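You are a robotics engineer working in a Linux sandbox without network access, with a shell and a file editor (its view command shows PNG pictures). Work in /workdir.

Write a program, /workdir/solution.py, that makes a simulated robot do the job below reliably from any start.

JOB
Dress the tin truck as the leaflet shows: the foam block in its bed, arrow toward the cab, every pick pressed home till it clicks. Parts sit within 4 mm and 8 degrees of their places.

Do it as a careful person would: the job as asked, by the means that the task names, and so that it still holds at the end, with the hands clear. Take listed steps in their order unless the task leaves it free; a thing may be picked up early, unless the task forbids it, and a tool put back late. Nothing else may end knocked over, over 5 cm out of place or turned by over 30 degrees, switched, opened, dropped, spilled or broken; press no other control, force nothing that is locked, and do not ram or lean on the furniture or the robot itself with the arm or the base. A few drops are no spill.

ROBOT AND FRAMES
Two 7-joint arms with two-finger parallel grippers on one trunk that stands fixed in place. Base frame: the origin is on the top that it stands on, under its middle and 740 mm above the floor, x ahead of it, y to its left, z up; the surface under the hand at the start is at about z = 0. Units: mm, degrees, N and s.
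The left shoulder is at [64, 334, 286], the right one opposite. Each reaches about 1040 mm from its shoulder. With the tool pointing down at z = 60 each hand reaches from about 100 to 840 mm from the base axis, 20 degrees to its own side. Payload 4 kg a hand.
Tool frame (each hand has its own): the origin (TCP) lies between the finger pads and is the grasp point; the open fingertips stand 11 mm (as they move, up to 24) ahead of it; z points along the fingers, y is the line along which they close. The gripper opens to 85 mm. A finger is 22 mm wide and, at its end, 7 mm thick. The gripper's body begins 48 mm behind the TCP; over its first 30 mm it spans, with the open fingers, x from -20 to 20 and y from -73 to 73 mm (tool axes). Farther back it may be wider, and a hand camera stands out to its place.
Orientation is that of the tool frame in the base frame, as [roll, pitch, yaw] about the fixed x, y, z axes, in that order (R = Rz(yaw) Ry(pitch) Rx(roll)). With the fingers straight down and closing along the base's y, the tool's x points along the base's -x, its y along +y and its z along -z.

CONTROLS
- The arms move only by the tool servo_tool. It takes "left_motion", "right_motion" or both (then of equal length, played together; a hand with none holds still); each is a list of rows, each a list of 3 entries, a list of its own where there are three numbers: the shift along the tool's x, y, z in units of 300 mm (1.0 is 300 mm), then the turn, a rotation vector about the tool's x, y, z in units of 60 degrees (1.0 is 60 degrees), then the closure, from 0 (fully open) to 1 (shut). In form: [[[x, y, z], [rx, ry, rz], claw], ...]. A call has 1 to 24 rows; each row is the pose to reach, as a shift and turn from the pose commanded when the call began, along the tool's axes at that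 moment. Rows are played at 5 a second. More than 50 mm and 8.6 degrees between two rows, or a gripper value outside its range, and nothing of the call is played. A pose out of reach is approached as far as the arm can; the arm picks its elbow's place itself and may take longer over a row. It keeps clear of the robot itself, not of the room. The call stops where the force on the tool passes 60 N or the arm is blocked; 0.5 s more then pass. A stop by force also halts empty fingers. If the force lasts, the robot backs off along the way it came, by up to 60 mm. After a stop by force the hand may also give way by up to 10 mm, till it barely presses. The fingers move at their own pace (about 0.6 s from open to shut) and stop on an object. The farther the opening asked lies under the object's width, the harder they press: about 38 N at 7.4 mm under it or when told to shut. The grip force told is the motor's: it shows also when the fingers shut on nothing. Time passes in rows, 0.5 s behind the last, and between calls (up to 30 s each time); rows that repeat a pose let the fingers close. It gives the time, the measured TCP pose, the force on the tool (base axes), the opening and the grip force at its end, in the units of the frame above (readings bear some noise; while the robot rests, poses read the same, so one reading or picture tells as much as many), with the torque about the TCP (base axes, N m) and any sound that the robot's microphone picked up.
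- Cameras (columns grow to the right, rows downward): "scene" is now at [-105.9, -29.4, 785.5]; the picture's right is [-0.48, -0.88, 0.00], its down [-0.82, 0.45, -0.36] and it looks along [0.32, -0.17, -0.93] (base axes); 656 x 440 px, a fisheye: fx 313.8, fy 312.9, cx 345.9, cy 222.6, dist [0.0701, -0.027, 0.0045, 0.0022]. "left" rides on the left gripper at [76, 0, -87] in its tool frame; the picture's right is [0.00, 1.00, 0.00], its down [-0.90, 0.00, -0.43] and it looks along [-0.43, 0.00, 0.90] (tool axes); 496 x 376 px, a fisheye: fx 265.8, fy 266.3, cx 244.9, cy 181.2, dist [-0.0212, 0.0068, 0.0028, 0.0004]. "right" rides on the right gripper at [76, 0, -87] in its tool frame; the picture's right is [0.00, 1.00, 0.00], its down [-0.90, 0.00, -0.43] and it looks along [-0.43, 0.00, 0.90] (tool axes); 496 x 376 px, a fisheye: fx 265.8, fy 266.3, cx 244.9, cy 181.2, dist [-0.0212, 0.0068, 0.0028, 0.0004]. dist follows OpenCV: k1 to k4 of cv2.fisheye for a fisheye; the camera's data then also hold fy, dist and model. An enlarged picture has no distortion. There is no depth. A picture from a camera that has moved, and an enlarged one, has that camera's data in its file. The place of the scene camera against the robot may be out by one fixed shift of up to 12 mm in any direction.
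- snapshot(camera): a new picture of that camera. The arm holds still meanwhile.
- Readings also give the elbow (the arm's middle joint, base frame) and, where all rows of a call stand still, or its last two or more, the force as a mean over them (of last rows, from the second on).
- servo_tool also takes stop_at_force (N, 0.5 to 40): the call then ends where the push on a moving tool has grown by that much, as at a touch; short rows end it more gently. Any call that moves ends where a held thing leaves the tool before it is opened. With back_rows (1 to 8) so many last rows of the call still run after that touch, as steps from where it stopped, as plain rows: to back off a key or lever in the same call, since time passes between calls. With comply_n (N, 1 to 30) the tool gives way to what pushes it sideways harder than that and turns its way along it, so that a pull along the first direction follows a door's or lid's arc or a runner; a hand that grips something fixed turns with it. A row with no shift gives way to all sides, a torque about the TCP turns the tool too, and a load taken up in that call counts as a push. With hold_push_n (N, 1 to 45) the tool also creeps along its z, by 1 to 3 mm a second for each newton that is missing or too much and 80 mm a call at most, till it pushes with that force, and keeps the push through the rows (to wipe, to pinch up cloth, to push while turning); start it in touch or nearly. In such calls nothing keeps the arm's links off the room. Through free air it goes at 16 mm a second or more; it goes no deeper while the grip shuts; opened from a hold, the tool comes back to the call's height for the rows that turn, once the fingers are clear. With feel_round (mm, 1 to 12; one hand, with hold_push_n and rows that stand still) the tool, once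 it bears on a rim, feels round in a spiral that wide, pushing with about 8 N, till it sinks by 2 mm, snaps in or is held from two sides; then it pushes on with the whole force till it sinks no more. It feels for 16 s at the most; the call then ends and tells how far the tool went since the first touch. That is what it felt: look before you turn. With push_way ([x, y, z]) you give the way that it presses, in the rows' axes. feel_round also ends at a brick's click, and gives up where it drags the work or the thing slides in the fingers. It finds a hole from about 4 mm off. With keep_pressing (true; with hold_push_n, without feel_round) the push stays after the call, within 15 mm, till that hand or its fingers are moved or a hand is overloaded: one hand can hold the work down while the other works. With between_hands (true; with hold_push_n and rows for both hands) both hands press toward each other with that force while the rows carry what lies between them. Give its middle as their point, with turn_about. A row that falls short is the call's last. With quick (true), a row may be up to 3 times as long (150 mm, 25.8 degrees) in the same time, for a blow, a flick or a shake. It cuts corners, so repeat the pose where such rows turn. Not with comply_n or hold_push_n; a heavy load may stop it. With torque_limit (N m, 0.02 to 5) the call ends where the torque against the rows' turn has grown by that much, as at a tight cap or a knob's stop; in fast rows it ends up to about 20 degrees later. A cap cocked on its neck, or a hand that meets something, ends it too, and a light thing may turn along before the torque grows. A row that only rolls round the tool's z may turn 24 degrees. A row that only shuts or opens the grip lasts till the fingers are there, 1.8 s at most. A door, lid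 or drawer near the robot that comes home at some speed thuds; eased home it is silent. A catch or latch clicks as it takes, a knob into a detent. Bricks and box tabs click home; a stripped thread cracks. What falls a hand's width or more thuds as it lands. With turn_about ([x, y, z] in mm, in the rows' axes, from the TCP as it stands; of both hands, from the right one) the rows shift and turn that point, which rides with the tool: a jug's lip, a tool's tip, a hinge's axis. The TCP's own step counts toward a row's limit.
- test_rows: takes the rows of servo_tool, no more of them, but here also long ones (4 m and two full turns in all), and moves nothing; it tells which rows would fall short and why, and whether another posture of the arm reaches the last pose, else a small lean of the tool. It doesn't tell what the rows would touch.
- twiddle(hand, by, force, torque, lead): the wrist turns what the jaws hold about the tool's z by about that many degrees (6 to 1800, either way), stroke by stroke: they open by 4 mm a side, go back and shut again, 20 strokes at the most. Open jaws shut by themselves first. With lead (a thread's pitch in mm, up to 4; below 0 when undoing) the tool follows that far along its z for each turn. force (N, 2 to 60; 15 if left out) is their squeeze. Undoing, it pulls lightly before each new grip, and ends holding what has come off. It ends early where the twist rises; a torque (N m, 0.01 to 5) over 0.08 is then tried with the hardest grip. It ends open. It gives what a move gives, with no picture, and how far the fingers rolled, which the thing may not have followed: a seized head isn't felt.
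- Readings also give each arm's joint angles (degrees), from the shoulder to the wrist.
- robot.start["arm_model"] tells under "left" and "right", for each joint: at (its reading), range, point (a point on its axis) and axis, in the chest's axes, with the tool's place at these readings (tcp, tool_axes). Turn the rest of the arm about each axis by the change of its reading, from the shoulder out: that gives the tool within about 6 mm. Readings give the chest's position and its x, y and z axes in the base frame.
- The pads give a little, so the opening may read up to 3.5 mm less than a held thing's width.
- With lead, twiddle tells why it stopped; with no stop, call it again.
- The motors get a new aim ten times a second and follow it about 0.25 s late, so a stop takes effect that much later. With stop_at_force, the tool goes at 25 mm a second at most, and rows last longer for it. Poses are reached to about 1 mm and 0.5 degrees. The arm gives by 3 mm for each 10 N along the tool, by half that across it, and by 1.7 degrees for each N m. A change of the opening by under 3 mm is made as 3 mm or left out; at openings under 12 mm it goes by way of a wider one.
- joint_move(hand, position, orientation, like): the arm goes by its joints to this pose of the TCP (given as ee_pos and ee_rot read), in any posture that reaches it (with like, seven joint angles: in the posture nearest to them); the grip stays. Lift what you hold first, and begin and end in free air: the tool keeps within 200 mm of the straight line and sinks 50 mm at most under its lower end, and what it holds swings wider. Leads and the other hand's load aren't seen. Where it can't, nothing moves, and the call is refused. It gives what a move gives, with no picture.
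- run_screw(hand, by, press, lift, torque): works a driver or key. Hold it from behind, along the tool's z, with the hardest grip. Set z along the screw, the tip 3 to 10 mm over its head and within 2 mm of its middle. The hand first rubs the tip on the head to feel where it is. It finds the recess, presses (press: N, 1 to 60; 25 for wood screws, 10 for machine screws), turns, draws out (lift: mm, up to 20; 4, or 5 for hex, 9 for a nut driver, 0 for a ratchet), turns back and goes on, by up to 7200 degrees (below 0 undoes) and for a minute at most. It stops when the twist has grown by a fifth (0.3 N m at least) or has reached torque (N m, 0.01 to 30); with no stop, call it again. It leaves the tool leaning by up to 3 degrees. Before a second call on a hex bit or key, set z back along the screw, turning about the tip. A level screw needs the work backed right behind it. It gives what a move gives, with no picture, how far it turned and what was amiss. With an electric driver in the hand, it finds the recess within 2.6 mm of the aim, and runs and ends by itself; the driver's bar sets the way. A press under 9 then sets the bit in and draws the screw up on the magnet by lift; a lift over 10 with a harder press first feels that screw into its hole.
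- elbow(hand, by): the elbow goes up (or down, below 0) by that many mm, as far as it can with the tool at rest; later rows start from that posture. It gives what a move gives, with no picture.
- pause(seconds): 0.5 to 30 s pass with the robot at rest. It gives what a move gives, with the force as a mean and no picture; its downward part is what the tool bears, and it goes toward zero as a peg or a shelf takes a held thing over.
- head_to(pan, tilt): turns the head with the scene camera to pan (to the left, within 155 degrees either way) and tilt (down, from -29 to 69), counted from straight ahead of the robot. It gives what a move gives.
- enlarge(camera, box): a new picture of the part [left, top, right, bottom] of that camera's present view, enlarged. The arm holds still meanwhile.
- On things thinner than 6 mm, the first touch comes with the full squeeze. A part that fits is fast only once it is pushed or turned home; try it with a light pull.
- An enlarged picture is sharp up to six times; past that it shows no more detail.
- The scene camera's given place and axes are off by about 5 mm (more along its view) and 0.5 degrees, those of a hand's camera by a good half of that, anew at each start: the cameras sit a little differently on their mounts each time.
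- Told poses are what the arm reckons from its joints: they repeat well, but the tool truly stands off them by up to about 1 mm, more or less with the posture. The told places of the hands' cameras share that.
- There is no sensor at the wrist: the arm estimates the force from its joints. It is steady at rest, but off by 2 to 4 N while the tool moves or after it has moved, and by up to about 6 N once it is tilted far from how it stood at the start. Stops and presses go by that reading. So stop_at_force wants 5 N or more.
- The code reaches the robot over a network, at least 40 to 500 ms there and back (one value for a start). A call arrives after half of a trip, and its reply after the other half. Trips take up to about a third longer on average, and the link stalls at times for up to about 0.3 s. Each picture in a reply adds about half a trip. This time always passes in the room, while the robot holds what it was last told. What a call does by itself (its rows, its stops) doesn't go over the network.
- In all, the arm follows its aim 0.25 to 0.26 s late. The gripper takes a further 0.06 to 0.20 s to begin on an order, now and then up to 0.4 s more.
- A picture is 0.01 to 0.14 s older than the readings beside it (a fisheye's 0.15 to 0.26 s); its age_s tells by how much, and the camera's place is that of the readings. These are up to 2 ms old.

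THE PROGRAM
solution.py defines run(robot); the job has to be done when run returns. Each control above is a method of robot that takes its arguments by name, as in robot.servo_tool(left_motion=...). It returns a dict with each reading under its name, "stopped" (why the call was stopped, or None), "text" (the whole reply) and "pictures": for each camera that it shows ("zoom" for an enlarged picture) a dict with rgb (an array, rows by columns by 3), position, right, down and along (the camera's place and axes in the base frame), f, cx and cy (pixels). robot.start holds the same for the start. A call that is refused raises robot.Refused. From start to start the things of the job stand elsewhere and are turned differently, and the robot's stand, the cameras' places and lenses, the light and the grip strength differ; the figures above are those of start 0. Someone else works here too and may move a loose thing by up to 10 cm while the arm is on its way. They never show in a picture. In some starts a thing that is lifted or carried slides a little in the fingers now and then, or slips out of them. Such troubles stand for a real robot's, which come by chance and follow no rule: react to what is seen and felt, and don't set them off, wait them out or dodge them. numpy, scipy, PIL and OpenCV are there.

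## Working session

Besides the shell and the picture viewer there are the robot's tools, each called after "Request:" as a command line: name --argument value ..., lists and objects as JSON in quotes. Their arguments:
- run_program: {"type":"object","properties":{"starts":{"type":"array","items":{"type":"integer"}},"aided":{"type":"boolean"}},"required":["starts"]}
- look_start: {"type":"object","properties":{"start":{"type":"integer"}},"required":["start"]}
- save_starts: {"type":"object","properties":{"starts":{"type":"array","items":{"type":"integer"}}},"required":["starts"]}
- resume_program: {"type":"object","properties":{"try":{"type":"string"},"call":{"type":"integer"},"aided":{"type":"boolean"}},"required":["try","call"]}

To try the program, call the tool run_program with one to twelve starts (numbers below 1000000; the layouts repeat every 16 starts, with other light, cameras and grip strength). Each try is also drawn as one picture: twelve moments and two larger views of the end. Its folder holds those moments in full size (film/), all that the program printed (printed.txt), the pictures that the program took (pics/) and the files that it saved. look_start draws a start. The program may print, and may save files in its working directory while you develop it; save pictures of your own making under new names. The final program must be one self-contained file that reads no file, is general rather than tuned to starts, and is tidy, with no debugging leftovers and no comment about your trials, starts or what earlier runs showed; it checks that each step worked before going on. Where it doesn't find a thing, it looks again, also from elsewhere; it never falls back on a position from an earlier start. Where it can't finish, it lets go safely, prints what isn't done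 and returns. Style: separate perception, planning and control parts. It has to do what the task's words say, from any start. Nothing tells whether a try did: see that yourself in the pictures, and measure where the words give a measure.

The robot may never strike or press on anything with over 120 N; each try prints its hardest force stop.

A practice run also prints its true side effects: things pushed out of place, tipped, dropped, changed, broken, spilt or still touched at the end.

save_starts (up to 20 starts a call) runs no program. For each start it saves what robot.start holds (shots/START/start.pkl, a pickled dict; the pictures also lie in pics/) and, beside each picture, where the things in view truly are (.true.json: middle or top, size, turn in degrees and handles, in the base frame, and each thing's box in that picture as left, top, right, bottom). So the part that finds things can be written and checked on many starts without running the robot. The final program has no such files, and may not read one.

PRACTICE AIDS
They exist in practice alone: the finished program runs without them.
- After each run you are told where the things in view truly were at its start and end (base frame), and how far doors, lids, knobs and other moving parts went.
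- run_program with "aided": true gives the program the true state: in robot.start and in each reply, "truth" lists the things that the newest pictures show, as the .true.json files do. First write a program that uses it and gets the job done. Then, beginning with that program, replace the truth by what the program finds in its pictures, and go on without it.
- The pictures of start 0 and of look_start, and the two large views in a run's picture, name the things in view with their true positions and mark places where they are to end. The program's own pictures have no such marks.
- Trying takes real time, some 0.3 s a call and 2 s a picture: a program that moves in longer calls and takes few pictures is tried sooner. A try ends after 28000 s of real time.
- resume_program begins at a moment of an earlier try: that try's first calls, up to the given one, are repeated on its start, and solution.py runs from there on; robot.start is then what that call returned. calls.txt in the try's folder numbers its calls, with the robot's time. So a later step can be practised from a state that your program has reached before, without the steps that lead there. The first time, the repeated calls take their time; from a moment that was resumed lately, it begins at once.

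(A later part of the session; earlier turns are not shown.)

```bash
cd /workdir; cat src/40_picture.py src/44_picks.py
```

```text
# =============================================================================
# Perception: pictures
# =============================================================================

# Each colour is a stretch in the plane (log red/green, log green/blue), counted from the table's grey.
PALETTE = {
    "grey": [(-0.08, -0.1), (0.0, 0.02)], "tin": [(0.0, 0.07), (0.02, 0.1)], "cream": [(0.02, 0.16), (0.06, 0.26)],
    "wood": [(0.14, 0.27), (0.23, 0.43)], "orange": [(0.31, 0.45), (0.6, 0.85)], "yellow": [(0.1, 0.72), (0.25, 1.6)],
    "red": [(0.42, 0.27), (1.1, 0.36)], "pink": [(0.42, -0.01), (0.7, -0.04)], "purple": [(0.2, -0.26), (0.55, -0.7)],
    "stem": [(-0.07, 0.31), (-0.13, 0.6)], "foam": [(-0.16, 0.27), (-0.18, 0.36)]}
CHROMA_LOW, CHROMA_STEP, CHROMA_CELLS = -0.9, 0.0125, 208


@functools.lru_cache(maxsize=None)
def colour_table():
    """For each colour, how surely each cell of the chroma plane belongs to it."""
    cells = grid(*[CHROMA_LOW + CHROMA_STEP * (np.arange(CHROMA_CELLS) + 0.5)] * 2)
    distances = []
    for a, b in map(np.array, PALETTE.values()):
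        share = np.clip((cells - a) @ (b - a) / np.sum((b - a) ** 2), 0, 1)
        distances.append(np.linalg.norm(cells - a - share[:, None] * (b - a), axis=1))
    likelihood = np.exp((np.min(distances, 0) - distances) / 0.025)
    return dict(zip(PALETTE, (likelihood / likelihood.sum(0)).astype(np.float32)))


@dataclass(eq=False)
class Camera:
    name: str
    mount: np.ndarray = field(default_factory=lambda: np.eye(4))      # its true place, from its told one
    grey: np.ndarray = field(default_factory=lambda: np.zeros(2))     # the chroma that it gives the table


class Picture:
    """A picture with its camera's place and lens, and the robot's parts (as balls) that may hide things in it."""

    def __init__(self, data, camera, robot_balls):
        self.rgb, self.camera, self.robot_balls = np.asarray(data["rgb"]), camera, robot_balls
        axes = Rotation.from_matrix(np.array([data["right"], data["down"], data["along"]], float).T).as_matrix()
        self.told = pose(axes, data["position"])
        self.focal = np.array([data["f"], data.get("fy", data["f"])], float)
        self.middle = np.array([data["cx"], data["cy"]], float)
        self.lens = np.array(data["dist"]) if data.get("model") == "fisheye" else None
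        self.size = np.array(self.rgb.shape[1::-1])

    @property
    def frame(self):
        return self.told @ self.camera.mount

    @property
    def eye(self):
        return self.frame[:3, 3]

    def _lens_factor(self, angle):
        return np.polyval(np.append(self.lens[::-1], 1), angle * angle)

    def project(self, points, frame=None):
        frame = self.frame if frame is None else frame
        local = (points - frame[:3, 3]) @ frame[:3, :3]
        if self.lens is None:
            scale = 1 / np.maximum(local[..., 2], 1e-3)
        else:
            off = np.maximum(np.hypot(local[..., 0], local[..., 1]), 1e-6)
            angle = np.arctan2(off, local[..., 2])
            scale = angle * self._lens_factor(angle) / off
        return local[..., :2] * scale[..., None] * self.focal + self.middle

    def rays(self, pixels):
        flat = (np.asarray(pixels, float) - self.middle) / self.focal
        if self.lens is None:
            depth = np.ones(flat.shape[:-1])
        else:
            angle = off = np.maximum(np.linalg.norm(flat, axis=-1), 1e-6)
            for _ in range(6):
                angle = off / self._lens_factor(angle)
            depth = off / np.tan(angle)
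        return unit(np.concatenate([flat, depth[..., None]], -1)) @ self.frame[:3, :3].T

    def on_level(self, pixels, height):
        """Where the pixels' rays meet a level plane."""
        rays = self.rays(pixels)
        return self.eye + rays * ((height - self.eye[2]) / np.minimum(rays[..., 2:], -1e-3))

    def aim(self, height):
        """Where the middle of the view meets a level plane."""
        ray = self.rays(self.size / (2, 2 if self.lens is None else 3.4))
        return self.eye + ray * (self.eye[2] - height) / max(0.3, -ray[2])

    def holds(self, pixels, border=0):
        return ((pixels >= border) & (pixels <= self.size - 1 - border)).all(-1)

    def pixels_per_mm(self, point):
        return self.focal[0] / np.linalg.norm(point - self.eye)

    def sees(self, point, border=0):
        """Whether a point lies in the picture, above the part that the fingers hide."""
        pixel = self.project(point)
        return self.holds(pixel, border) & ((self.lens is None) | (pixel[..., 1] < FINGER_ROW))

    def logs(self):
        return np.log(cv2.GaussianBlur(self.rgb.astype(np.float32), (0, 0), 0.7) + 6)

    def chroma(self):
        return -np.diff(self.logs(), axis=-1)

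    def cells(self):
        cells = np.clip((self.chroma() - self.camera.grey - CHROMA_LOW) / CHROMA_STEP, 0, CHROMA_CELLS - 1)
        return (cells.astype(int) @ (CHROMA_CELLS, 1)).astype(np.uint16)

    def map(self, colour, blur=0.0):
        """How surely each pixel has the colour; "light" is the log brightness against the table's."""
        return colour_map(self, colour, round(blur))

    def read(self, colours, points, blur=0.0):
        """Map values at points (..., sample, k, 3) with one colour for each sample; nan outside the picture."""
        pixels, values = self.project(points), np.empty(points.shape[:-1], np.float32)
        for colour in set(colours):
            some = np.asarray(colours) == colour
            values[..., some, :] = look_up(self.map(colour, blur), pixels[..., some, :, :])
        return values


@functools.lru_cache(maxsize=130)
def colour_map(picture, colour, blur):
    if blur:
        values = cv2.GaussianBlur(picture.map(colour), (0, 0), blur)
    elif colour == "light":
        light = picture.logs().mean(-1)
        table = light[picture.map("grey") > 0.5]
        values = light - np.percentile(table if table.size > light.size / 8 else light, 60)
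    elif colour == "black":
        values = picture.map("grey+tin+cream") * np.clip((-0.28 - picture.map("light")) / 0.25, 0, 1)
    elif colour == "white":
        values = picture.map("tin+tin+cream") / 2 * np.clip((picture.map("light") + 0.4) / 0.4, 0, 1)
    elif colour == "dowel":    # brown, and thin or darker than the wood round it
        brown, window = picture.map("wood+orange"), np.ones((41, 41), np.uint8)
        darker = np.clip((cv2.morphologyEx(picture.map("light"), cv2.MORPH_BLACKHAT, window) - 0.12) / 0.25, 0, 1)
        values = np.maximum(cv2.morphologyEx(brown, cv2.MORPH_TOPHAT, window), brown * darker)
    else:
        values = sum(colour_table()[part] for part in colour.split("+"))[picture.cells]
    return values.astype(np.float32)


def look_up(image, pixels):
    flat = np.clip(pixels.reshape(-1, 2), -9, 9999).astype(np.float32)
    padded = np.resize(flat, (-(-len(flat) // 512), 512, 2))
    values = cv2.remap(image, padded, None, cv2.INTER_LINEAR, borderValue=np.nan)
    return values.ravel()[:len(flat)].reshape(pixels.shape[:-1])


def table_grey(pictures):
    """The commonest chroma on the table."""
    found = []
    for picture in pictures:
        pixels = grid(*(range(0, size, 6) for size in picture.size))
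        x, y, _ = picture.on_level(pixels, 0).T
        inside = pixels[(x > 80) & (x < 520) & (y > -850) & (y < 350)].astype(int)
        found.append(cv2.blur(picture.chroma(), (5, 5))[inside[:, 1], inside[:, 0]])
    counts, *edges = np.histogram2d(*np.vstack(found).T, bins=[np.arange(-0.4, 0.5, 0.01)] * 2)
    peak = np.unravel_index(cv2.GaussianBlur(counts, (0, 0), 1.5).argmax(), counts.shape)
    return np.array([edge[index] + 0.005 for edge, index in zip(edges, peak)])
# =============================================================================
# Perception: the picks
# =============================================================================

CLEAR, SURE, LIKELY, UNSEEN = 0.6, 0.48, 0.36, 0.3    # scores of a pick, and of its parts that no picture shows
SEATED_SLACK = (3, 3, 3, 2, 2, 30)                    # of a pick that stands in a hole, in mm and degrees


@dataclass(eq=False)
class Pick:
    kind: Kind
    frame: np.ndarray
    score: float = 0.0
    spread: float = 9.0    # how far its head or tip may be off

    @property
    def head(self):
        return place(self.frame, self.kind.head * Z)

    @property
    def tip(self):
        return place(self.frame, self.kind.tip)

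    @property
    def middle(self):
        return place(self.frame, (self.kind.top - self.kind.foot) / 2 * Z)

    @property
    def balls(self):
        return place_balls(self.frame, self.kind.balls)

    def overlaps(self, other):
        return min(np.linalg.norm(self.head - other.head) - 25, apart(self.frame, other.frame)[0] - 10) < 0


def in_view(kind, frame, picture, screens):
    """Which of a pick's outline samples neither the screens, the robot nor its own head hide."""
    offsets = kind.outline.contour(frame, picture.eye)[0] - picture.eye
    rays, distance = unit(offsets), np.linalg.norm(offsets, axis=-1)
    free = screens.plus(robot=picture.robot_balls).depth(picture.eye, rays) > distance - 3
    head = place_balls(frame, kind.balls[kind.balls[:, 3] > 10])
    if len(head):
        free &= (ball_depth(head, picture.eye, rays) > distance) | (kind.outline.part == "head")
    return free


def pick_score(kind, views, inset=1.5):
    """How well a pick shows in (picture, frames, samples in view) triples: 1 at best."""
    stem = kind.outline.part == "stem"
    total, count = 0.2 * UNSEEN, 0.2
    for picture, frames, free in views:
        inside, outside = edge_values(kind.outline, frames, picture, np.where(stem, inset, 2.5 if kind is SIGN else 5))
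        value = inside - np.where(stem | (kind is SIGN), 1, 0.6) * outside
        seen = np.isfinite(value) & free
        total, count = total + np.where(seen, value, 0), count + seen
    return (total / count) @ np.where(stem, kind.stem_share / stem.sum(), (1 - kind.stem_share) / (~stem).sum())


def edge_offsets(outline, frame, picture, reach):
    """For each sample: its place, its outward direction, how far out the edge is seen, and how clearly."""
    points, normals = outline.contour(frame, picture.eye)
    steps = np.linspace(-1, 1, 29) * (reach + 1.5 + 1.5 * outline.slack[:, None])
    values = picture.read(outline.colour, points[:, None] + normals[:, None] * steps[..., None])
    seen = np.isfinite(values).all(1)
    values, rows = np.nan_to_num(values), np.arange(len(points))
    total = np.cumsum(values - 0.5, 1)
    run = total - np.minimum(np.minimum.accumulate(total, 1), 0)
    last = run.argmax(1)
    after = np.minimum(last + 1, 28)
    spacing = steps[:, 1] - steps[:, 0]
    share = (values[rows, last] - 0.5) / np.maximum(values[rows, last] - values[rows, after], 1e-3)
    clear = np.clip(run[rows, last] * spacing / 0.8, 0, 1) * (last < 27) * seen
    return points, normals, steps[rows, last] + np.clip(share, 0, 1) * spacing, clear


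def fit_pick(kind, guess, pictures, screens, drift, handle=None, slack=(15, 15, 15, 20, 20, 30),
             reaches=(7, 5, 3, 2, 1.5, 1)):
    """Fit a pick to the edges in the pictures.

    `drift` is how far each camera may be off. `slack` is how far the guess may be off, along and about the axes
    of `handle`.
    """
    handle = guess @ shift(kind.head * Z) if handle is None else handle
    prior = 1 / np.concatenate([slack, np.repeat(np.broadcast_to(drift, len(pictures)), 3)]) ** 2
    steps, frame = np.zeros(len(prior)), guess
    for reach in reaches:
        rows = []
        for index, picture in enumerate(pictures):
            own = slice(6 + 3 * index, 9 + 3 * index)
            points, normals, offset, clear = edge_offsets(kind.outline, shift(steps[own]) @ frame, picture, reach)
            slope = np.zeros((len(points), len(steps)))
            slope[:, :3], slope[:, own] = normals @ handle[:3, :3], normals
            slope[:, 3:6] = np.radians(np.cross(points - place(handle, steps[:3]), normals) @ handle[:3, :3])
            noise = np.hypot(kind.outline.slack, 0.4 / picture.pixels_per_mm(points[0]))
            rows.append((slope, offset, clear * in_view(kind, frame, picture, screens), noise))
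        slopes, offsets, clear, noise = map(np.concatenate, zip(*rows))
        change = np.zeros(len(steps))
        for tolerance in (reach, reach / 2, reach / 4, reach / 4):
            weight = clear / noise ** 2 / (1 + (offsets - slopes @ change) ** 2 / (noise ** 2 + tolerance ** 2)) ** 2
            information = (slopes.T * weight) @ slopes + np.diag(prior)
            change = np.linalg.solve(information, slopes.T @ (weight * offsets) - prior * steps)
        steps += change
        frame = handle @ nudge(steps[:6]) @ inverse(handle) @ guess
    views = [(picture, shift(offset) @ frame, in_view(kind, frame, picture, screens))
             for picture, offset in zip(pictures, steps[6:].reshape(-1, 3))]
    ends = place(inverse(handle) @ frame, [kind.tip, kind.head * Z])
    levers = [np.hstack([np.eye(3), np.radians(np.cross(np.eye(3), end)).T]) for end in ends]
    covariance = np.linalg.inv(information)[:6, :6]
    spread = np.sqrt(max(np.linalg.eigvalsh(lever @ covariance @ lever.T)[-1] for lever in levers))
    return Pick(kind, frame, float(pick_score(kind, views)), float(spread))


def resting_pick(kind, guess, pictures, screens, drift, **options):
    """Fit a pick; its score suffers if it would float in the air or sink into something."""
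    pick = fit_pick(kind, guess, pictures, screens, drift, **options)
    balls = pick.balls
    gaps = screens.gaps(balls)
    sunk = -min(gaps[kind.balls[:, 2] > 0].min(), (balls[:, 2] - balls[:, 3]).min())
    pick.score -= 0.01 * (max(0, sunk - 3 * drift - 3) + max(0, gaps.min() - 3 * drift - 3))
    if kind is SIGN and not any(shows_lettering(pick.frame, picture) for picture in pictures):
        pick.score -= 0.25
    return pick


def shows_lettering(frame, picture):
    """Whether the middle of the sign's nearer face is lighter than its black borders."""
    face = 2.5 * np.sign(place(inverse(frame), picture.eye)[1])
    points = place(frame, grid(np.arange(-24, 25), [face], SIGN.head + np.array([-9, 0, 9]))).reshape(-1, 3, 3)
    low, middle, high = look_up(picture.map("light"), picture.project(points)).mean(0)
    return middle - max(low, high) > 0.12


@functools.lru_cache(maxsize=None)
def attitudes(count, rolls, sweep=180):
    """Turns whose z axes are spread evenly over all directions; x is level at the first roll."""
    height, heading = 1 - (2 * np.arange(count) + 1) / count, np.arange(count) * 137.508
    frames = turn(Z, heading) @ turn(X, np.degrees(np.arccos(height)))
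    return (frames[:, None] @ turn(Z, np.arange(rolls) * sweep / rolls)).reshape(-1, 4, 4)


def rough_scores(kind, frames, pictures):
    return pick_score(kind, [(picture, frames, True) for picture in pictures], 2.8)


def frames_through(kind, anchor, height, pictures):
    """The likeliest frames of a pick whose axis, at `height`, passes through `anchor`."""
    frames = shift(anchor) @ attitudes(*((1500, 3) if kind.flat else (500, 1))) @ shift(-height * Z)
    frames = frames[place(frames, [kind.tip, kind.top * Z])[..., 2].min(1) > -12]
    scores = rough_scores(kind, frames, pictures) + 0.03 * frames[:, 2, 2] * (not kind.flat)
    for _ in range(3):
        best = frames[scores.argmax()]
        scores[angle_between(frames[:, :3, 2], best[:3, 2]) < 12] = -1
        yield best


def peaks(picture, colour, size):
    """Pixels at which a patch of a colour, about `size` pixels in radius, stands out, and by how much."""
    shrink = max(1, int(size / 4))
    small = cv2.resize(picture.map(colour), None, fx=1 / shrink, fy=1 / shrink, interpolation=cv2.INTER_AREA)
    patch, round_it = (cv2.GaussianBlur(small, (0, 0), share * size / shrink) for share in (0.55, 1.3))
    response = 2 * (patch - round_it)
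    rows, columns = np.nonzero((response >= cv2.dilate(response, np.ones((7, 7)))) & (response > 0.2))
    return zip((np.column_stack([columns, rows]) + 0.5) * shrink - 0.5, response[rows, columns])


def anchors(colour, radius, rest, pictures, plausible):
    """Points at which the pictures agree on a patch of a colour, the best first; `rest` is its usual height."""
    heights, found = np.arange(4, 230, 4.0), []
    sizes = {picture: radius * picture.pixels_per_mm(picture.aim(rest)) for picture in pictures}
    for picture in pictures:
        for pixel, response in peaks(picture, colour, sizes[picture]):
            points = picture.on_level(np.tile(pixel, (len(heights), 1)), heights[:, None])
            total, count = np.zeros(len(heights)), np.full(len(heights), 0.3)
            for other in pictures:
                share = other.sees(points, 3) * unit(other.eye - points)[:, 2] ** 2
                if share.any():
                    total += share * np.nan_to_num(look_up(other.map(colour, 0.3 * sizes[other]), other.project(points)))
                    count += share
            agreement = total / count + 0.1 * np.exp(-((heights - rest) / 15) ** 2)
            best = agreement.argmax()
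            if picture.sees(points[best]) and unit(picture.eye - points[best])[2] > 0.25:
                found.append((agreement[best] * np.sqrt(response) * (1 if picture.lens is None else 0.8), points[best]))
    points = []
    for _, point in sorted(found, key=lambda item: -item[0]):
        if all(np.linalg.norm(point - other) > 22 for other in points) and plausible(point):
            points.append(point)
    return points


def clearest(pictures, point, count=4):
    """The pictures that show a point best."""
    seeing = [picture for picture in pictures if picture.sees(point, 5)]
    return sorted(seeing, key=lambda picture: -picture.pixels_per_mm(point) * unit(picture.eye - point)[2])[:count]


def candidates(kind, count, pictures, screens, seats, plausible, drift, known):
    """Picks of a kind that the pictures may show: standing in one of the seats, or at a patch of colour."""
    found = []
    for seat in seats:
        frames = seat @ turn(Z, np.arange(0, 180, 12.0) if kind.flat else np.zeros(1))
        showing = clearest(pictures, place(seat, kind.head * Z))
        scores = rough_scores(kind, frames, showing) if showing else np.zeros(1)
        if scores.max() > 0.2:
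            found.append(resting_pick(kind, frames[scores.argmax()], showing, screens, drift, slack=SEATED_SLACK))
    rest = 5 if kind.flat else kind.girth / 2
    searches = [(kind.colour, 13 if kind.flat else 0.45 * kind.girth, rest, kind.head), ("stem", 6, rest + 2, 3)]
    for colour, radius, rest, height in searches[:1 if kind is SIGN else 2]:
        tries = count + 3
        for anchor in anchors(colour, radius, rest, pictures, plausible):
            clear = [pick for pick in distinct(found, known) if pick.score > CLEAR]
            if len(clear) >= count or not tries:
                break
            if all(ball_room(pick.balls, np.array([[*anchor, 0]])) > 8 for pick in clear + known):
                showing, tries = clearest(pictures, anchor), tries - 1
                found += [resting_pick(kind, frame, showing, screens, drift)
                          for frame in frames_through(kind, anchor, height, showing)]
    return [pick for pick in found if pick.score > LIKELY and plausible(pick.head)]


def distinct(picks, known=()):
    """The best of the picks, without those that stand for the same thing as a better or a known one."""
    kept = []
    for pick in sorted(picks, key=lambda pick: -pick.score):
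        if not any(pick.overlaps(other) for other in [*kept, *known]):
            kept.append(pick)
    return kept


def find_picks(wanted, pictures, screens, seats, plausible, drift, known=()):
    """As many as can be found of the `wanted` kinds, other than the `known` picks."""
    found, chosen = [], []
    for kind in sorted(set(wanted), key=SEARCH_ORDER.index):
        clear = [pick for pick in found if pick.score > CLEAR]
        found += candidates(kind, wanted.count(kind), pictures, screens, seats, plausible, drift, [*known, *clear])
    for pick in sorted(found, key=lambda pick: -pick.score):
        if sum(other.kind is pick.kind for other in chosen) < wanted.count(pick.kind):
            chosen += distinct([pick], [*known, *chosen])
    return chosen
```

```bash
cd /workdir; cat src/42_large.py; cat dev/trace.py dev/tr.py dev/ed.py dev/build.sh dev/lg.sh
```

```text
# =============================================================================
# Perception: the truck, the racks, the easel and the foam
# =============================================================================

MAP_CELL, MAP_X, MAP_Y = 5.0, np.arange(-200, 750, 5.0), np.arange(-1050, 450, 5.0)


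def plan_view(pictures, colour, height):
    """A colour's map on a level plane, as a mean of the steepest views."""
    points = grid(MAP_X, MAP_Y, [height])
    total, weight = np.zeros(len(points)), np.full(len(points), 1e-4)
    for picture in pictures:
        share = picture.sees(points, 2) * unit(picture.eye - points)[:, 2] ** 12
        total += share * np.nan_to_num(look_up(picture.map(colour, 1), picture.project(points)))
        weight += share
    return (total / weight).reshape(len(MAP_X), len(MAP_Y)).astype(np.float32)


def best_rectangle(plan, length, width):
    """Where a filled rectangle stands out best from its surroundings, and how well."""
    reach = int(np.hypot(length, width) / 2 / MAP_CELL) + 5
    cells = grid(*[np.arange(-reach, reach + 1) * MAP_CELL] * 2, [0])
    best = (-1.0, None)
    for yaw in range(0, 180, 4):
        over = (np.abs(place(turn(Z, -yaw), cells))[:, :2] - (length / 2, width / 2)).max(1)
        inside, round_it = over < 0, (over > 3) & (over < 20)
        kernel = (inside / inside.sum() - round_it / round_it.sum()).reshape(2 * reach + 1, -1)
        match = cv2.filter2D(plan, -1, kernel.astype(np.float32), borderType=cv2.BORDER_CONSTANT)
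        i, j = np.unravel_index(match.argmax(), match.shape)
        best = max(best, (float(match[i, j]), upright(MAP_X[i], MAP_Y[j], yaw)), key=lambda item: item[0])
    return best


def settle(score, frame, reach, swing, rounds=4):
    """Shift and turn an upright frame to where `score` is highest."""
    steps = grid(*[np.linspace(-1, 1, 7)] * 3)
    for _ in range(rounds):
        frames = frame @ upright(*(steps * (reach, reach, swing)).T)
        scores = score(frames)
        frame, reach, swing = frames[scores.argmax()], reach * 0.45, swing * 0.45
    return frame, float(scores.max())


def edge_values(outline, frames, picture, inset):
    """The colours' values just inside and just outside an outline."""
    points, normals = outline.contour(frames, picture.eye)
    inset = np.broadcast_to(inset, outline.slack.shape)[:, None]
    pairs = points[..., None, :] + normals[..., None, :] * (inset * (-1, 1))[..., None]
    blur = 0.6 * inset.min() * picture.pixels_per_mm(points.reshape(-1, 3).mean(0))
    return np.moveaxis(picture.read(outline.colour, pairs, blur), -1, 0)


def outline_score(outline, pictures, inset):
    def score(frames):
        contrasts = np.concatenate([np.subtract(*edge_values(outline, frames, picture, inset))
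                                    for picture in pictures], -1)
        return np.nansum(contrasts, -1) / max(20, np.isfinite(contrasts).sum(-1).mean())
    return score


def find_rack(pictures, box):
    match, frame = best_rectangle(plan_view(pictures, "wood", box[5]), 2 * box[1], 2 * box[3])
    if match < 0.5:
        return None
    close = [picture for picture in pictures if picture.lens is None]
    return settle(outline_score(block_outline("wood", box), close, 3.0), frame, 9, 4)[0]


def rim_score(pictures, width):
    """How much brighter the bed's rim is than what lies to either side of it."""
    rear, front, side, height = BED_RIM.values()
    runs = [np.linspace(a, b, 24) for a, b in (((rear + 6, -side, height), (front, -side, height)),
                                               ((rear + 6, side, height), (front, side, height)),
                                               ((rear, 6 - side, height), (rear, side - 6, height)))]
    points = np.vstack([run[:, None] + width * np.outer((0, -1, 1), across) for run, across in zip(runs, (Y, Y, X))])

    def score(frames):
        total, count = 0.0, 0.0
        for picture in pictures:
            places = place(frames, points.reshape(-1, 3)).reshape(len(frames), 3, -1, 3, 3)
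            blur = 0.3 * width * picture.pixels_per_mm(places[0, 0, 0, 0])
            light = look_up(picture.map("light", blur), picture.project(places))
            ridge = np.minimum(light[..., :1] - light[..., 1:], 0.25)
            ridge = 0.75 * ridge.min(-1) + 0.25 * ridge.max(-1)
            total, count = total + np.nansum(ridge, (1, 2)), count + np.isfinite(ridge).sum((1, 2))
        return total / np.maximum(count, 72)
    return score


def find_table(pictures):
    """The table's edges (near x, far x, right y, left y)."""
    plan = plan_view(pictures, "grey", 0) - 0.3
    ahead, across = plan[:, (MAP_Y > -850) & (MAP_Y < 300)].mean(1), plan[(MAP_X > 150) & (MAP_X < 500)].mean(0)
    ahead, across = np.cumsum(ahead), np.cumsum(across)
    return np.array([-90, MAP_X[ahead.argmax()], MAP_Y[across.argmin()], MAP_Y[across.argmax()]]) + MAP_CELL / 2


def over_table(table, x, y, margin=0.0):
    return (x > table[0] + margin) & (x < table[1] - margin) & (y > table[2] + margin) & (y < table[3] - margin)


def find_truck(pictures, table):
    """The truck's frame: on the table under its middle, x toward the cab."""
    plan = plan_view(pictures, "white", 90) * (over_table(table, MAP_X[:, None], MAP_Y, 50) & (MAP_X[:, None] > 60))
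    match, frame = best_rectangle(plan, 425, 175)
    if match < 0.25:
        return None
    close = [picture for picture in pictures if picture.lens is None]
    tries = [settle(rim_score(close, 5.0), frame @ upright(x, y, flip), 9, 4, 2)
             for flip in (0, 180) for x in (-16, 0, 16) for y in (-14, 0, 14)]
    return settle(rim_score(close, 3.5), max(tries, key=lambda item: item[1])[0], 3, 1.5, 3)[0]


def fit_truck(pictures, guess):
    """The truck's frame from near pictures of its bed, and how well the rim shows there."""
    to_bed = shift(BED_FLOOR * (1, 1, 0))
    bed, match = guess @ to_bed, 0.0
    for width, reach, swing in ((4.0, 9, 3), (2.5, 2, 1)):
        rim = rim_score(pictures, width)
        bed, match = settle(lambda beds: rim(beds @ inverse(to_bed)), bed, reach, swing, 3)
    return bed @ inverse(to_bed), match


def find_easel(pictures):
    """The frame of the leaflet's easel: at the middle of its foot, x toward its reader."""
    along, up = np.linspace(-200, 200, 30), np.array([-0.44, 0, 0.9])
    edges = [(y * Y, up) for y in along] + [(side * Y * 210 + up * h, -side * Y)
                                            for side in (-1, 1) for h in np.linspace(10, 200, 12)]

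    def scorer(inset):
        points = np.array([(point + inset * inward, point - inset * inward) for point, inward in edges])

        def score(frames):
            total = 0.0
            for picture in pictures:
                places = place(frames, points.reshape(-1, 3)).reshape(len(frames), -1, 2, 3)
                paper = picture.map("light", inset / 6) - 0.8 * picture.map("grey", inset / 6)
                light = look_up(paper, picture.project(places))
                step = np.clip(light[..., 0] - light[..., 1], -0.5, 0.5) * picture.sees(places[..., 0, :])
                total = total + np.nansum(step, -1)
            return total / len(edges) / len(pictures)
        return score

    pictures = [picture for picture in pictures if picture.lens is not None and picture.eye[1] < -250
                and picture.eye[0] < 350]
    frames = upright(*grid(np.arange(-20, 230, 12), np.arange(-760, -520, 16), range(-12, 13, 4)).T)
    frame, match = settle(scorer(5.0), frames[scorer(12.0)(frames).argmax()], 14, 4)
    return frame if match > 0.06 else None


def find_foam(pictures):
    """A first idea of the foam's frame; its ends may be swapped."""
    plan = plan_view(pictures, "foam", 70) + plan_view(pictures, "stem", 70)
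    match, frame = best_rectangle(plan, 162, 107)
    return frame if match > 0.45 else None


def find_ring(picture, centre, frame, reach):
    """The pixel at the middle of a hole's ring that lies within `reach` of `centre`, or None."""
    scale = 4.0 if reach < 6 else 2.5
    half = int((reach + 9) * scale)
    offsets = grid(*[(np.arange(2 * half + 1) - half) / scale] * 2)[:, ::-1].reshape(2 * half + 1, -1, 2)
    plane = frame[:3, :2].T
    if not picture.sees(centre, 8):
        return None
    patch = cv2.remap(picture.rgb, picture.project(centre + offsets @ plane).astype(np.float32), None,
                      cv2.INTER_CUBIC, borderMode=cv2.BORDER_REPLICATE).astype(np.float32)
    logs, radius = np.log(patch + 8), np.linalg.norm(offsets, axis=-1)
    trim = slice(half - int(8.5 * scale), half + int(8.5 * scale) + 1)

    def mean_over(inner, outer, image=logs):
        band = np.clip((radius - inner) * scale + 0.5, 0, 1) * np.clip((outer - radius) * scale + 0.5, 0, 1)
        return cv2.filter2D(image, -1, (band[trim, trim] / band.sum()).astype(np.float32))

    ring = mean_over(3.8, 6.2)
    unevenness = np.sqrt(np.maximum(mean_over(3.8, 6.2, logs * logs) - ring ** 2, 0).sum(-1))
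    match = (np.linalg.norm(ring - mean_over(7.2, 8.4), axis=-1) + 0.35 * (ring - mean_over(-1, 2.6)).sum(-1)
             - 2 * unevenness - 9 * (radius > reach))
    if match.max() < 0.35:
        return None
    middle = offsets.reshape(-1, 2)[match.argmax()]
    spokes, radii = turn(Z, np.arange(0, 360, 7.5))[:, :2, 0], np.arange(4.7, 8.8, 0.125)
    circle = np.column_stack([spokes, np.ones(len(spokes))])
    for _ in range(2):
        places = (middle + spokes[:, None] * radii[:, None]) * scale + half
        profile = cv2.remap(patch, places.astype(np.float32), None, cv2.INTER_LINEAR)
        change = np.median(profile[:, -6:].mean(1) - profile[:, :6].mean(1), axis=0)
        slope = np.maximum(np.diff(profile, axis=1) @ change, 0) ** 3
        edge, weight = slope @ (radii[1:] + radii[:-1]) / 2 / (slope.sum(1) + 1e-9), np.ones(len(spokes))
        for _ in range(5):
            fit = np.linalg.lstsq(circle * weight[:, None], edge * weight, rcond=None)[0]
            weight = 1 / (1 + ((edge - circle @ fit) / 0.25) ** 2)
        middle = middle + fit[:2]
    if abs(fit[2] - RING_RADIUS) > 0.7 or np.median(np.abs(edge - circle @ fit)) > 0.2:
        return None
    return picture.project(centre + middle @ plane)


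def find_rings(picture, foam, reach, holes=range(len(HOLES))):
    """The rings that are in view near their expected places, as {hole: pixel}."""
    pixels = {hole: find_ring(picture, place(foam, HOLES[hole]), foam, reach) for hole in holes}
    return {hole: pixel for hole, pixel in pixels.items() if pixel is not None}


def ring_misses(picture, rings, foam, frame=None):
    """In millimetres, how far the rings seen are from where the foam's frame puts them."""
    holes = place(foam, HOLES[list(rings)])
    miss = picture.project(holes, frame) - np.array(list(rings.values()))
    return miss.ravel() / picture.pixels_per_mm(holes[0])


def squashed(foam, width):
    """The foam's frame while a grip squashes it to a share of its width."""
    return foam @ np.diag([1, width, 1, 1])


def fit_foam(picture, rings, guess, slack=(20, 20, 20, 10, 10, 10), width=1.0):
    """The foam's frame from its rings, and the typical miss. A `width` under 1 is fitted too."""
    def misses(step):
        return ring_misses(picture, rings, squashed(guess @ nudge(step), width + step[6] * (width < 1)))

    slack = np.append(slack, 0.05)
    step = least_squares(lambda step: np.append(misses(step) / 0.2, step / slack), np.zeros(7), loss="soft_l1").x
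    return guess @ nudge(step), float(np.median(np.abs(misses(step))))


def locate_foam(picture, guess, holes):
    """The foam's frame by its rings, from a rough guess whose ends may be swapped; None if they aren't there."""
    guess = max((guess, guess @ turn(Z, 180)), key=lambda frame: len(find_rings(picture, frame, 11, holes)))
    for reach in (11, 4):
        rings = find_rings(picture, guess, reach, holes)
        if len(rings) < len(holes) / 2:
            return None
        guess, miss = fit_foam(picture, rings, guess, (20, 20, 5, 1.5, 1.5, 10))
    return (guess, rings) if miss < 0.4 else None


def calibrate(sightings, foam):
    """Correct the mount of the camera that saw the resting foam from several sides.

    Gives the foam's frame and the typical miss.
    """
    def misses(steps):
        return np.concatenate([ring_misses(picture, rings, foam @ nudge(steps[:6]), picture.told @ nudge(steps[6:]))
                               for picture, rings in sightings])

    slack = np.array([50, 50, 50, 3, 3, 20, 3, 3, 4, 0.4, 0.4, 0.4])
    steps = least_squares(lambda steps: np.append(misses(steps) / 1.5, steps / slack), np.zeros(12)).x
    sightings[0][0].camera.mount = nudge(steps[6:])
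    return foam @ nudge(steps[:6]), float(np.sqrt(np.mean(misses(steps) ** 2)))
# ---- development tracer (not part of the final program)
import pickle as _pk, time as _tm, os as _os, resource as _rs, traceback as _tb, builtins as _bi
_L=open('log.txt','w',buffering=1); _G=dict(depth=0,pics=[],calls=0,truth=[],arms=None,job=None)
np.set_printoptions(precision=1,suppress=True,linewidth=200)
def _log(*a):
    A=_G['arms']; _bi.print('%6.1f #%d p%d'%(A.reading['time_s'] if A else 0,_G['calls'],len(_G['pics'])-1),' '*_G['depth']+' '.join(map(str,a)),file=_L)
def print(*a):
    _log('PRINT',*a); _bi.print('%.0f'%_G['arms'].reading['time_s'],*a)
def _err(p):
    tt=[t for t in _G['truth'] if p.kind.name in t['name'] and 'size' in t]
    if not tt: return ''
    L={CREAM:77,PINK:82}.get(p.kind,p.kind.top+p.kind.foot); mid=place(p.frame,(L/2-p.kind.foot)*Z)
    t=min(tt,key=lambda t:np.linalg.norm(t['centre']-mid))
    return ' err%s dt%.0f(t%d)'%(mid-t['centre'],angle_between(p.frame[:3,2],Z)-t['tilt'],t['tilt'])+(' dyaw%.0f'%((yaw_of(p.frame)-t['yaw']+90)%180-90) if p.kind.flat else '')
def _fmt(v):
    if isinstance(v,Pick): return '<%s %s ax%s s%.2f sp%.1f%s>'%(v.kind.name,v.middle.round(),(v.frame[:3,2]*100).round().astype(int),v.score,v.spread,_err(v))
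    if isinstance(v,Grip): return '<%s z%.0f lean%.0f bite%.1f op%d>'%(v.part,place(v.tool,(fingertip(v.width)-v.bite)*Z)[2],angle_between(-v.tool[:3,2],Z)*(1 if v.tool[2,0]<0 else -1),v.bite,v.opening)
    if isinstance(v,Taking): return '<%s %s c%.1f dep%s>'%(v.hand,_fmt(v.grip),v.cost,None if v.departure is None else v.departure[0].round())
    if isinstance(v,Insertion): return '<ins yaw%.0f short%d c%.1f>'%(yaw_of(v.frame),v.short,v.cost)
    if isinstance(v,Kind): return v.name
    if isinstance(v,np.ndarray) and v.shape==(4,4): return '[%s z%s x%s]'%(v[:3,3],(v[:3,2]*100).round().astype(int),(v[:3,0]*100).round().astype(int))
    if isinstance(v,(list,tuple)): return '('+','.join(filter(None,map(_fmt,v[:13])))+')'
    if isinstance(v,(str,int,bool,np.bool_)) or v is None: return str(v)
    if isinstance(v,float): return '%.2f'%v
    if isinstance(v,np.ndarray) and v.size<5: return str(v)
    return ''
def _wrap(owner,name,enter=True):
    f=getattr(owner,name) if owner else globals()[name]
    def g(*a,**k):
        if enter: _log(name,*filter(None,map(_fmt,a)))
        _G['depth']+=1; t=_tm.process_time()
        try: r=f(*a,**k)
        except Setback as e: _G['depth']-=1; _log('!!',name,e); raise
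        _G['depth']-=1
        if r is not None: _log('=',name,_fmt(r),'cpu%.0f'%(_tm.process_time()-t) if _tm.process_time()-t>3 else '')
        return r
    setattr(owner,name,g) if owner else globals().__setitem__(name,g)
_call=Arms.call; _MV=[]
def _c(self,control,**k):
    _G['arms']=self; h='left' if 'left_motion' in k or k.get('hand')=='left' else 'right'; j0,t0,T0=self.joints(h),self.reading['time_s'],self.tool(h); r=_call(self,control,**k); _G['calls']+=1
    if control=='servo_tool' and not r['stopped']:
        rows=k[h+'_motion']; d,a=apart(self.tool(h),T0@nudge(np.append(np.multiply(rows[-1][0],300),np.multiply(rows[-1][1],60))))
        if d>14 or a>2: _log('  short',h[0],'%.0f %.0f'%(d,a),self.joints(h).round(),self.joints(OTHER[h]).round(),' '.join(l for l in r['text'].split('\n') if not l.startswith(('left_','right_','time','chest','head')))[:300])
    if control in('servo_tool','elbow','joint_move'): _MV.append((control,h,j0,T0,k.get(h+'_motion'),self.joints(h),r['time_s']-t0,r['stopped'],_G['calls'],self.joints(OTHER[h])))
    for t in r.get('truth',[]):
        if 'size' in t: _G['truth']=[u for u in _G['truth'] if not(u['name']==t['name'] and (u['call']<_G['calls'] and (np.linalg.norm(np.subtract(u['centre'],t['centre']))<60 or _G['calls']-u['call']>0)))]+[dict(t,call=_G['calls'])]
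    h='left' if 'left_motion' in k or k.get('hand')=='left' else 'right'
    if control in('elbow','joint_move'): _log(control,h,r[h+'_joint angles'])
    if control=='servo_tool' and (r['stopped'] or r.get('heard') or 'stop_at_force' in k or len(k[h+'_motion'])==2 and not np.any(np.abs(k[h+'_motion'][0][0])>1e-6)):
        _log('  .',h[0],np.array(r[h+'_ee_pos']),'F',np.array(r[h+'_wrist_force']),'gap',r[h+'_finger_gap'],r[h+'_grasp_force'],(r['stopped'] or '').replace('the force on the tool changed by as much as was asked','FORCE').split(';')[0][:110]+(str(self.joints(h).round()) if 'blocked' in str(r['stopped']) else ''),r.get('heard') or '')
    return r
Arms.call=_c
_pic=Arms.picture
def _p(self,hand,box=None):
    p=_pic(self,hand,box); p.index=len(_G['pics'])
    _G['pics'].append(dict(hand=hand,told=p.told,focal=p.focal,middle=p.middle,lens=p.lens,balls=p.robot_balls.astype('f4'),mount=p.camera.mount,grey=p.camera.grey,call=_G['calls'],truth=list(_G['truth']),tools={h:self.tool(h) for h in HANDS}))
    return p
Arms.picture=_p
def _pack(p): return (SEARCH_ORDER.index(p.kind),p.frame,p.score,p.spread)
def _state(job):
    s=job.scene; P=job.planter
    return dict(table=s.table,frames=dict(s.frames),loose=[_pack(p) for p in s.loose],home=list(s.home),loaded=s.loaded,call=_G['calls'],pic=len(_G['pics']),claw=dict(job.arms.claw),
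        cams={h:(c.mount,c.grey) for h,c in job.arms.cameras.items()},carrier=job.carrier,joints={h:job.arms.joints(h) for h in HANDS},held=None if P.hand is None else (P.hand,SEARCH_ORDER.index(P.kind),vars(P.grip)))
_ST=[]
def _save(): _pk.dump(dict(pics=_G['pics'],states=_ST,moves=_MV),open('t.pkl','wb'))
def _mark(owner,name):
    f=getattr(owner,name)
    def g(*a,**k):
        _ST.append(dict(_state(_G['job']),at=name)); _save(); return f(*a,**k)
    setattr(owner,name,g)
def _truthline(*names):
    _log('truth',[(t['name'][:9],t['centre'],t['yaw'],t['tilt']) for t in _G['truth'] if any(n in t['name'] for n in names)])
_ff=Lookout.follow_foam
def _f(self,hand):
    a=self.scene.frames['foam']; r=_ff(self,hand); b=self.scene.frames['foam']; _log('follow_foam',r,b[:3,3]-a[:3,3],'%.1f'%(yaw_of(b)-yaw_of(a)),b[:3,3]); _truthline('foam'); return r
Lookout.follow_foam=_f
for _o,_ns in ((Job,'look_round load_foam plant'),(Lookout,'survey calibrate look_at_bed look_at_foam search examine look_aslant'),(Loader,'take lower measure_grip'),(Planter,'take aim_again measure hand_over show insert push_home press'),(Pilot,'park')):
    for _n in _ns.split(): _wrap(_o,_n)
for _o,_n in ((Relay,'best'),(Scene,'find'),(None,'calibrate'),(None,'fit_truck'),(Loader,'foam_in_view')): _wrap(_o,_n,False)
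for _o,_n in ((Job,'plant'),(Job,'load_foam'),(Planter,'measure'),(Planter,'aim_again'),(Lookout,'examine'),(Planter,'insert'),(Relay,'best')): _mark(_o,_n)
def _restore(job,S):
    s=job.scene; s.table,s.frames,s.loaded=S['table'],S['frames'],S['loaded']; s.loose=[Pick(SEARCH_ORDER[k],*r) for k,*r in S['loose']]; s.home={i:LEAFLET[i][0] for i in S['home']}
    job.carrier=S['carrier']; job.arms.claw=dict(S['claw'])
    for h,(m,g) in S['cams'].items(): job.arms.cameras[h].mount,job.arms.cameras[h].grey=m,g
    if S['held']: job.planter.hold(S['held'][0],SEARCH_ORDER[S['held'][1]],Grip(**S['held'][2]))
def _script(job): job.do()
def run(robot):
    job=_G['job']=Job(robot); _G['arms']=job.arms
    try: _script(job)
    except Exception: _log(_tb.format_exc()); _bi.print(_tb.format_exc()[-900:])
    _ST.append(dict(_state(job),at='end')); _save()
    _bi.print('home',len(job.scene.home),'t %.0f cpu %.0f mem %d pics %d'%(job.arms.reading['time_s'],_tm.process_time(),_rs.getrusage(0).ru_maxrss/1e3,len(_G['pics'])))
import sys,pickle,glob,json,os,numpy as np,cv2,subprocess
sys.path[:0]=['/workdir/tmp','/workdir/dev']
if not os.environ.get('NOBUILD'): subprocess.run(['/workdir/dev/build.sh','/workdir/tmp/lib.py'])
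from lib import *
import lib
from show import sheet
np.set_printoptions(precision=1,suppress=True,linewidth=200)
class Run:
    def __init__(s,n,run=None):
        s.dir=sorted(glob.glob(f'/workdir/runs/{run or "*"}_start{n}'))[-1]; D=pickle.load(open(s.dir+'/t.pkl','rb')); s.meta,s.states,s.moves=D['pics'],D['states'],D.get('moves')
        s.files=sorted(f for f in glob.glob(s.dir+'/pics/*.png') if not os.path.basename(f).startswith('000'))[-len(s.meta):] if not os.path.exists(s.dir+'/x') else None
        s.files=sorted((f for f in glob.glob(s.dir+'/pics/*.png') if not os.path.basename(f).startswith('000')),key=lambda f:int(os.path.basename(f).split('_')[0]))
    def pic(s,i,final=True):
        m=s.meta[i]; p=Picture.__new__(Picture); p.rgb=cv2.imread(s.files[i])[...,::-1].copy()
        last=[q for q in s.meta if q['hand']==m['hand']][-1] if final else m
        p.camera=Camera(m['hand'],last['mount'],last['grey']); p.robot_balls=m['balls'].astype(float); p.told,p.focal,p.middle,p.lens=m['told'],m['focal'],m['middle'],m['lens']; p.size=np.array(p.rgb.shape[1::-1]); p.truth=m['truth']; p.tools=m['tools']; return p
    def state(s,call=None,pic=None,at=None):
        c=[S for S in s.states if (call is None or S['call']<=call) and (pic is None or S['pic']<=pic) and (at is None or S['at']==at)]; return c[-1]
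def scene_of(S):
    s=Scene(); s.table,s.frames,s.loaded=S['table'],dict(S['frames']),S['loaded']; s.loose=[Pick(SEARCH_ORDER[k],*r) for k,*r in S['loose']]; s.home={i:LEAFLET[i][0] for i in S['home']}; return s
COL=dict(grey=(90,90,90),tin=(230,230,230),cream=(150,230,255),wood=(40,70,120),orange=(0,140,255),yellow=(0,255,255),red=(0,0,255),pink=(200,150,255),purple=(180,0,180),stem=(0,130,0),foam=(200,255,0))
def paint(p): return (sum(p.map(c)[...,None]*np.array(v) for c,v in COL.items())*(1-p.map('black'))[...,None]).astype('u1')
def bgr(p): return p.rgb[...,::-1].copy()
def dots(im,p,pts,col=(0,255,255),r=1.3):
    for u in p.project(np.reshape(pts,(-1,3))):
        if np.abs(u).max()<3000: cv2.circle(im,tuple((u*16).round().astype(int).tolist()),int(r*16),col,-1,cv2.LINE_AA,4)
    return im
def outline(im,p,kind,frame,W=None,col=(255,255,0)):
    pts=kind.outline.contour(frame,p.eye)[0]; v=in_view(kind,frame,p,W or World()); dots(im,p,pts[v],col); dots(im,p,pts[~v],(255,0,255),1); return im
def line(im,p,a,b,col=(0,0,255)):
    u=p.project(np.linspace(a,b,12))
    if np.abs(u).max()<5000: cv2.polylines(im,[(u*16).round().astype(np.int32)],False,col,1,cv2.LINE_AA,4)
def boxes(im,p,F,B,col=(0,0,255)):
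    for b in B:
        c=grid(b[:2],b[2:4],b[4:])
        for i in range(8):
            for k in (1,2,4):
                if not i&k: line(im,p,place(F,c[i]),place(F,c[i|k]),col)
    return im
def truth(p,name): return [t for t in p.truth if name in t['name']]
def held_of(S,p):
    h,k,g=S['held']; g=Grip(**g); return h,SEARCH_ORDER[k],g,p.tools[h]@inverse(g.tool)
def remeasure(R,i):
    """refit the in-hand measurement whose two pictures end at index i"""
    S=[S for S in R.states if S['at']=='measure' and S['pic']==i-1][-1]; P=[R.pic(i-1),R.pic(i)]; h,kind,g,F=held_of(S,P[0]); sc=scene_of(S)
    handle=P[0].tools[h]@shift((fingertip(g.width)-g.bite)*Z)
    return P,kind,F,handle,sc
import glob
def sub(f,a,b,n=1):
    f=glob.glob('/workdir/src/'+f+'*')[0] if f[0].isdigit() else f
    s=open(f).read(); assert s.count(a)>=1,('missing',f,a[:60]); assert n!=1 or s.count(a)==1,('many',f,a[:60]); open(f,'w').write(s.replace(a,b))
def cut(f,a,b,new):
    """replace from the start of a up to (not including) b; b=None: to the end"""
    f=glob.glob('/workdir/src/'+f+'*')[0] if f[0].isdigit() else f
    s=open(f).read(); assert s.count(a)==1,('start',f,a,s.count(a)); i=s.index(a); j=len(s) if b is None else s.index(b,i+1); open(f,'w').write(s[:i]+new+s[j:])
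#!/bin/bash
# usage: build.sh out [extra files]
cd /workdir; out=$1; shift
python3 - "$out" src/*.py "$@" <<'P'
import sys
open(sys.argv[1],'w').write("\n\n\n".join(open(f).read().strip("\n") for f in sys.argv[2:])+"\n")
P
#!/bin/bash
# lg.sh START [from-regex] [n] : newest log of that start
f=$(ls -d /workdir/runs/*_start$1 | tail -1)/log.txt
if [ -z "$2" ]; then cat $f; else awk -v re="$2" -v n=${3:-60} '!s&&$0~re{s=1} s&&n-->0' $f; fi | cut -c1-${W:-230}
```

```bash
cd /workdir; grep -n "plant \|PRINT" runs/016_start32/log.txt | cut -c1-160 | head -70
```

```text
52: 193.2 #84 p34 plant 0
95: 304.5 #128 p42 plant 1
135: 403.8 #168 p50 !! plant the left arm did not get to its goal
136: 403.8 #168 p50 PRINT setback: the left arm did not get to its goal
137: 403.8 #168 p50 plant 1
142: 406.0 #169 p50 !! plant no place from which to see the pick in the hand
143: 406.0 #169 p50 PRINT setback: no place from which to see the pick in the hand
144: 406.0 #169 p50 plant 1
149: 408.2 #170 p50 !! plant no place from which to see the pick in the hand
150: 408.2 #170 p50 PRINT setback: no place from which to see the pick in the hand
151: 408.2 #170 p50 plant 1
156: 410.4 #171 p50 !! plant no place from which to see the pick in the hand
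157: 410.4 #171 p50 PRINT setback: no place from which to see the pick in the hand
158: 410.4 #171 p50 plant 1
163: 412.5 #172 p50 !! plant no place from which to see the pick in the hand
164: 412.5 #172 p50 PRINT setback: no place from which to see the pick in the hand
165: 412.5 #172 p50 plant 1
170: 414.7 #173 p50 !! plant no place from which to see the pick in the hand
171: 414.7 #173 p50 PRINT setback: no place from which to see the pick in the hand
172: 414.7 #173 p50 plant 2
195: 459.3 #193 p53 !! plant the purple blossom did not click
196: 459.3 #193 p53 PRINT setback: the purple blossom did not click
197: 459.3 #193 p53 plant 2
203: 466.5 #197 p55 !! plant no way to bring the purple blossom to its hole
204: 466.5 #197 p55 PRINT setback: no way to bring the purple blossom to its hole
205: 466.5 #197 p55 plant 2
211: 474.6 #201 p57 !! plant no way to bring the purple blossom to its hole
212: 474.6 #201 p57 PRINT setback: no way to bring the purple blossom to its hole
213: 474.6 #201 p57 plant 2
219: 482.8 #205 p59 !! plant no way to bring the purple blossom to its hole
220: 482.8 #205 p59 PRINT setback: no way to bring the purple blossom to its hole
221: 482.8 #205 p59 plant 2
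227: 490.2 #209 p61 !! plant no way to bring the purple blossom to its hole
228: 490.2 #209 p61 PRINT setback: no way to bring the purple blossom to its hole
229: 490.2 #209 p61 plant 2
235: 497.7 #213 p63 !! plant no way to bring the purple blossom to its hole
236: 497.7 #213 p63 PRINT setback: no way to bring the purple blossom to its hole
237: 497.7 #213 p63 plant 3
279: 596.3 #256 p71 plant 4
321: 711.9 #302 p79 plant 5
341: 769.5 #324 p83 !! plant the left arm did not get to its goal
342: 769.5 #324 p83 PRINT setback: the left arm did not get to its goal
343: 769.5 #324 p83 plant 5
351: 777.7 #329 p83 !! plant the left arm did not get to its goal
352: 777.7 #329 p83 PRINT setback: the left arm did not get to its goal
353: 777.7 #329 p83 plant 5
361: 786.0 #334 p83 !! plant the left arm did not get to its goal
362: 786.0 #334 p83 PRINT setback: the left arm did not get to its goal
363: 786.0 #334 p83 plant 5
371: 794.6 #339 p83 !! plant the left arm did not get to its goal
372: 794.6 #339 p83 PRINT setback: the left arm did not get to its goal
373: 794.6 #339 p83 plant 5
381: 803.5 #344 p83 !! plant the left arm did not get to its goal
382: 803.5 #344 p83 PRINT setback: the left arm did not get to its goal
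383: 803.5 #344 p83 plant 5
391: 812.1 #349 p83 !! plant the left arm did not get to its goal
392: 812.1 #349 p83 PRINT setback: the left arm did not get to its goal
393: 812.1 #349 p83 plant 6
403: 831.5 #359 p85 !! plant the second hand missed the pick
404: 831.5 #359 p85 PRINT setback: the second hand missed the pick
405: 831.5 #359 p85 plant 6
423: 868.8 #376 p90 !! plant the grip does not suit the hole
424: 868.8 #376 p90 PRINT setback: the grip does not suit the hole
425: 868.8 #376 p90 plant 6
433: 884.6 #382 p92 !! plant the pick sits in the hand otherwise than planned
434: 884.6 #382 p92 PRINT setback: the pick sits in the hand otherwise than planned
435: 884.6 #382 p92 plant 6
444: 902.7 #389 p95 !! plant the cream pumpkin is hard to make out in the hand
445: 902.7 #389 p95 PRINT setback: the cream pumpkin is hard to make out in the hand
446: 902.7 #389 p95 plant 6
```

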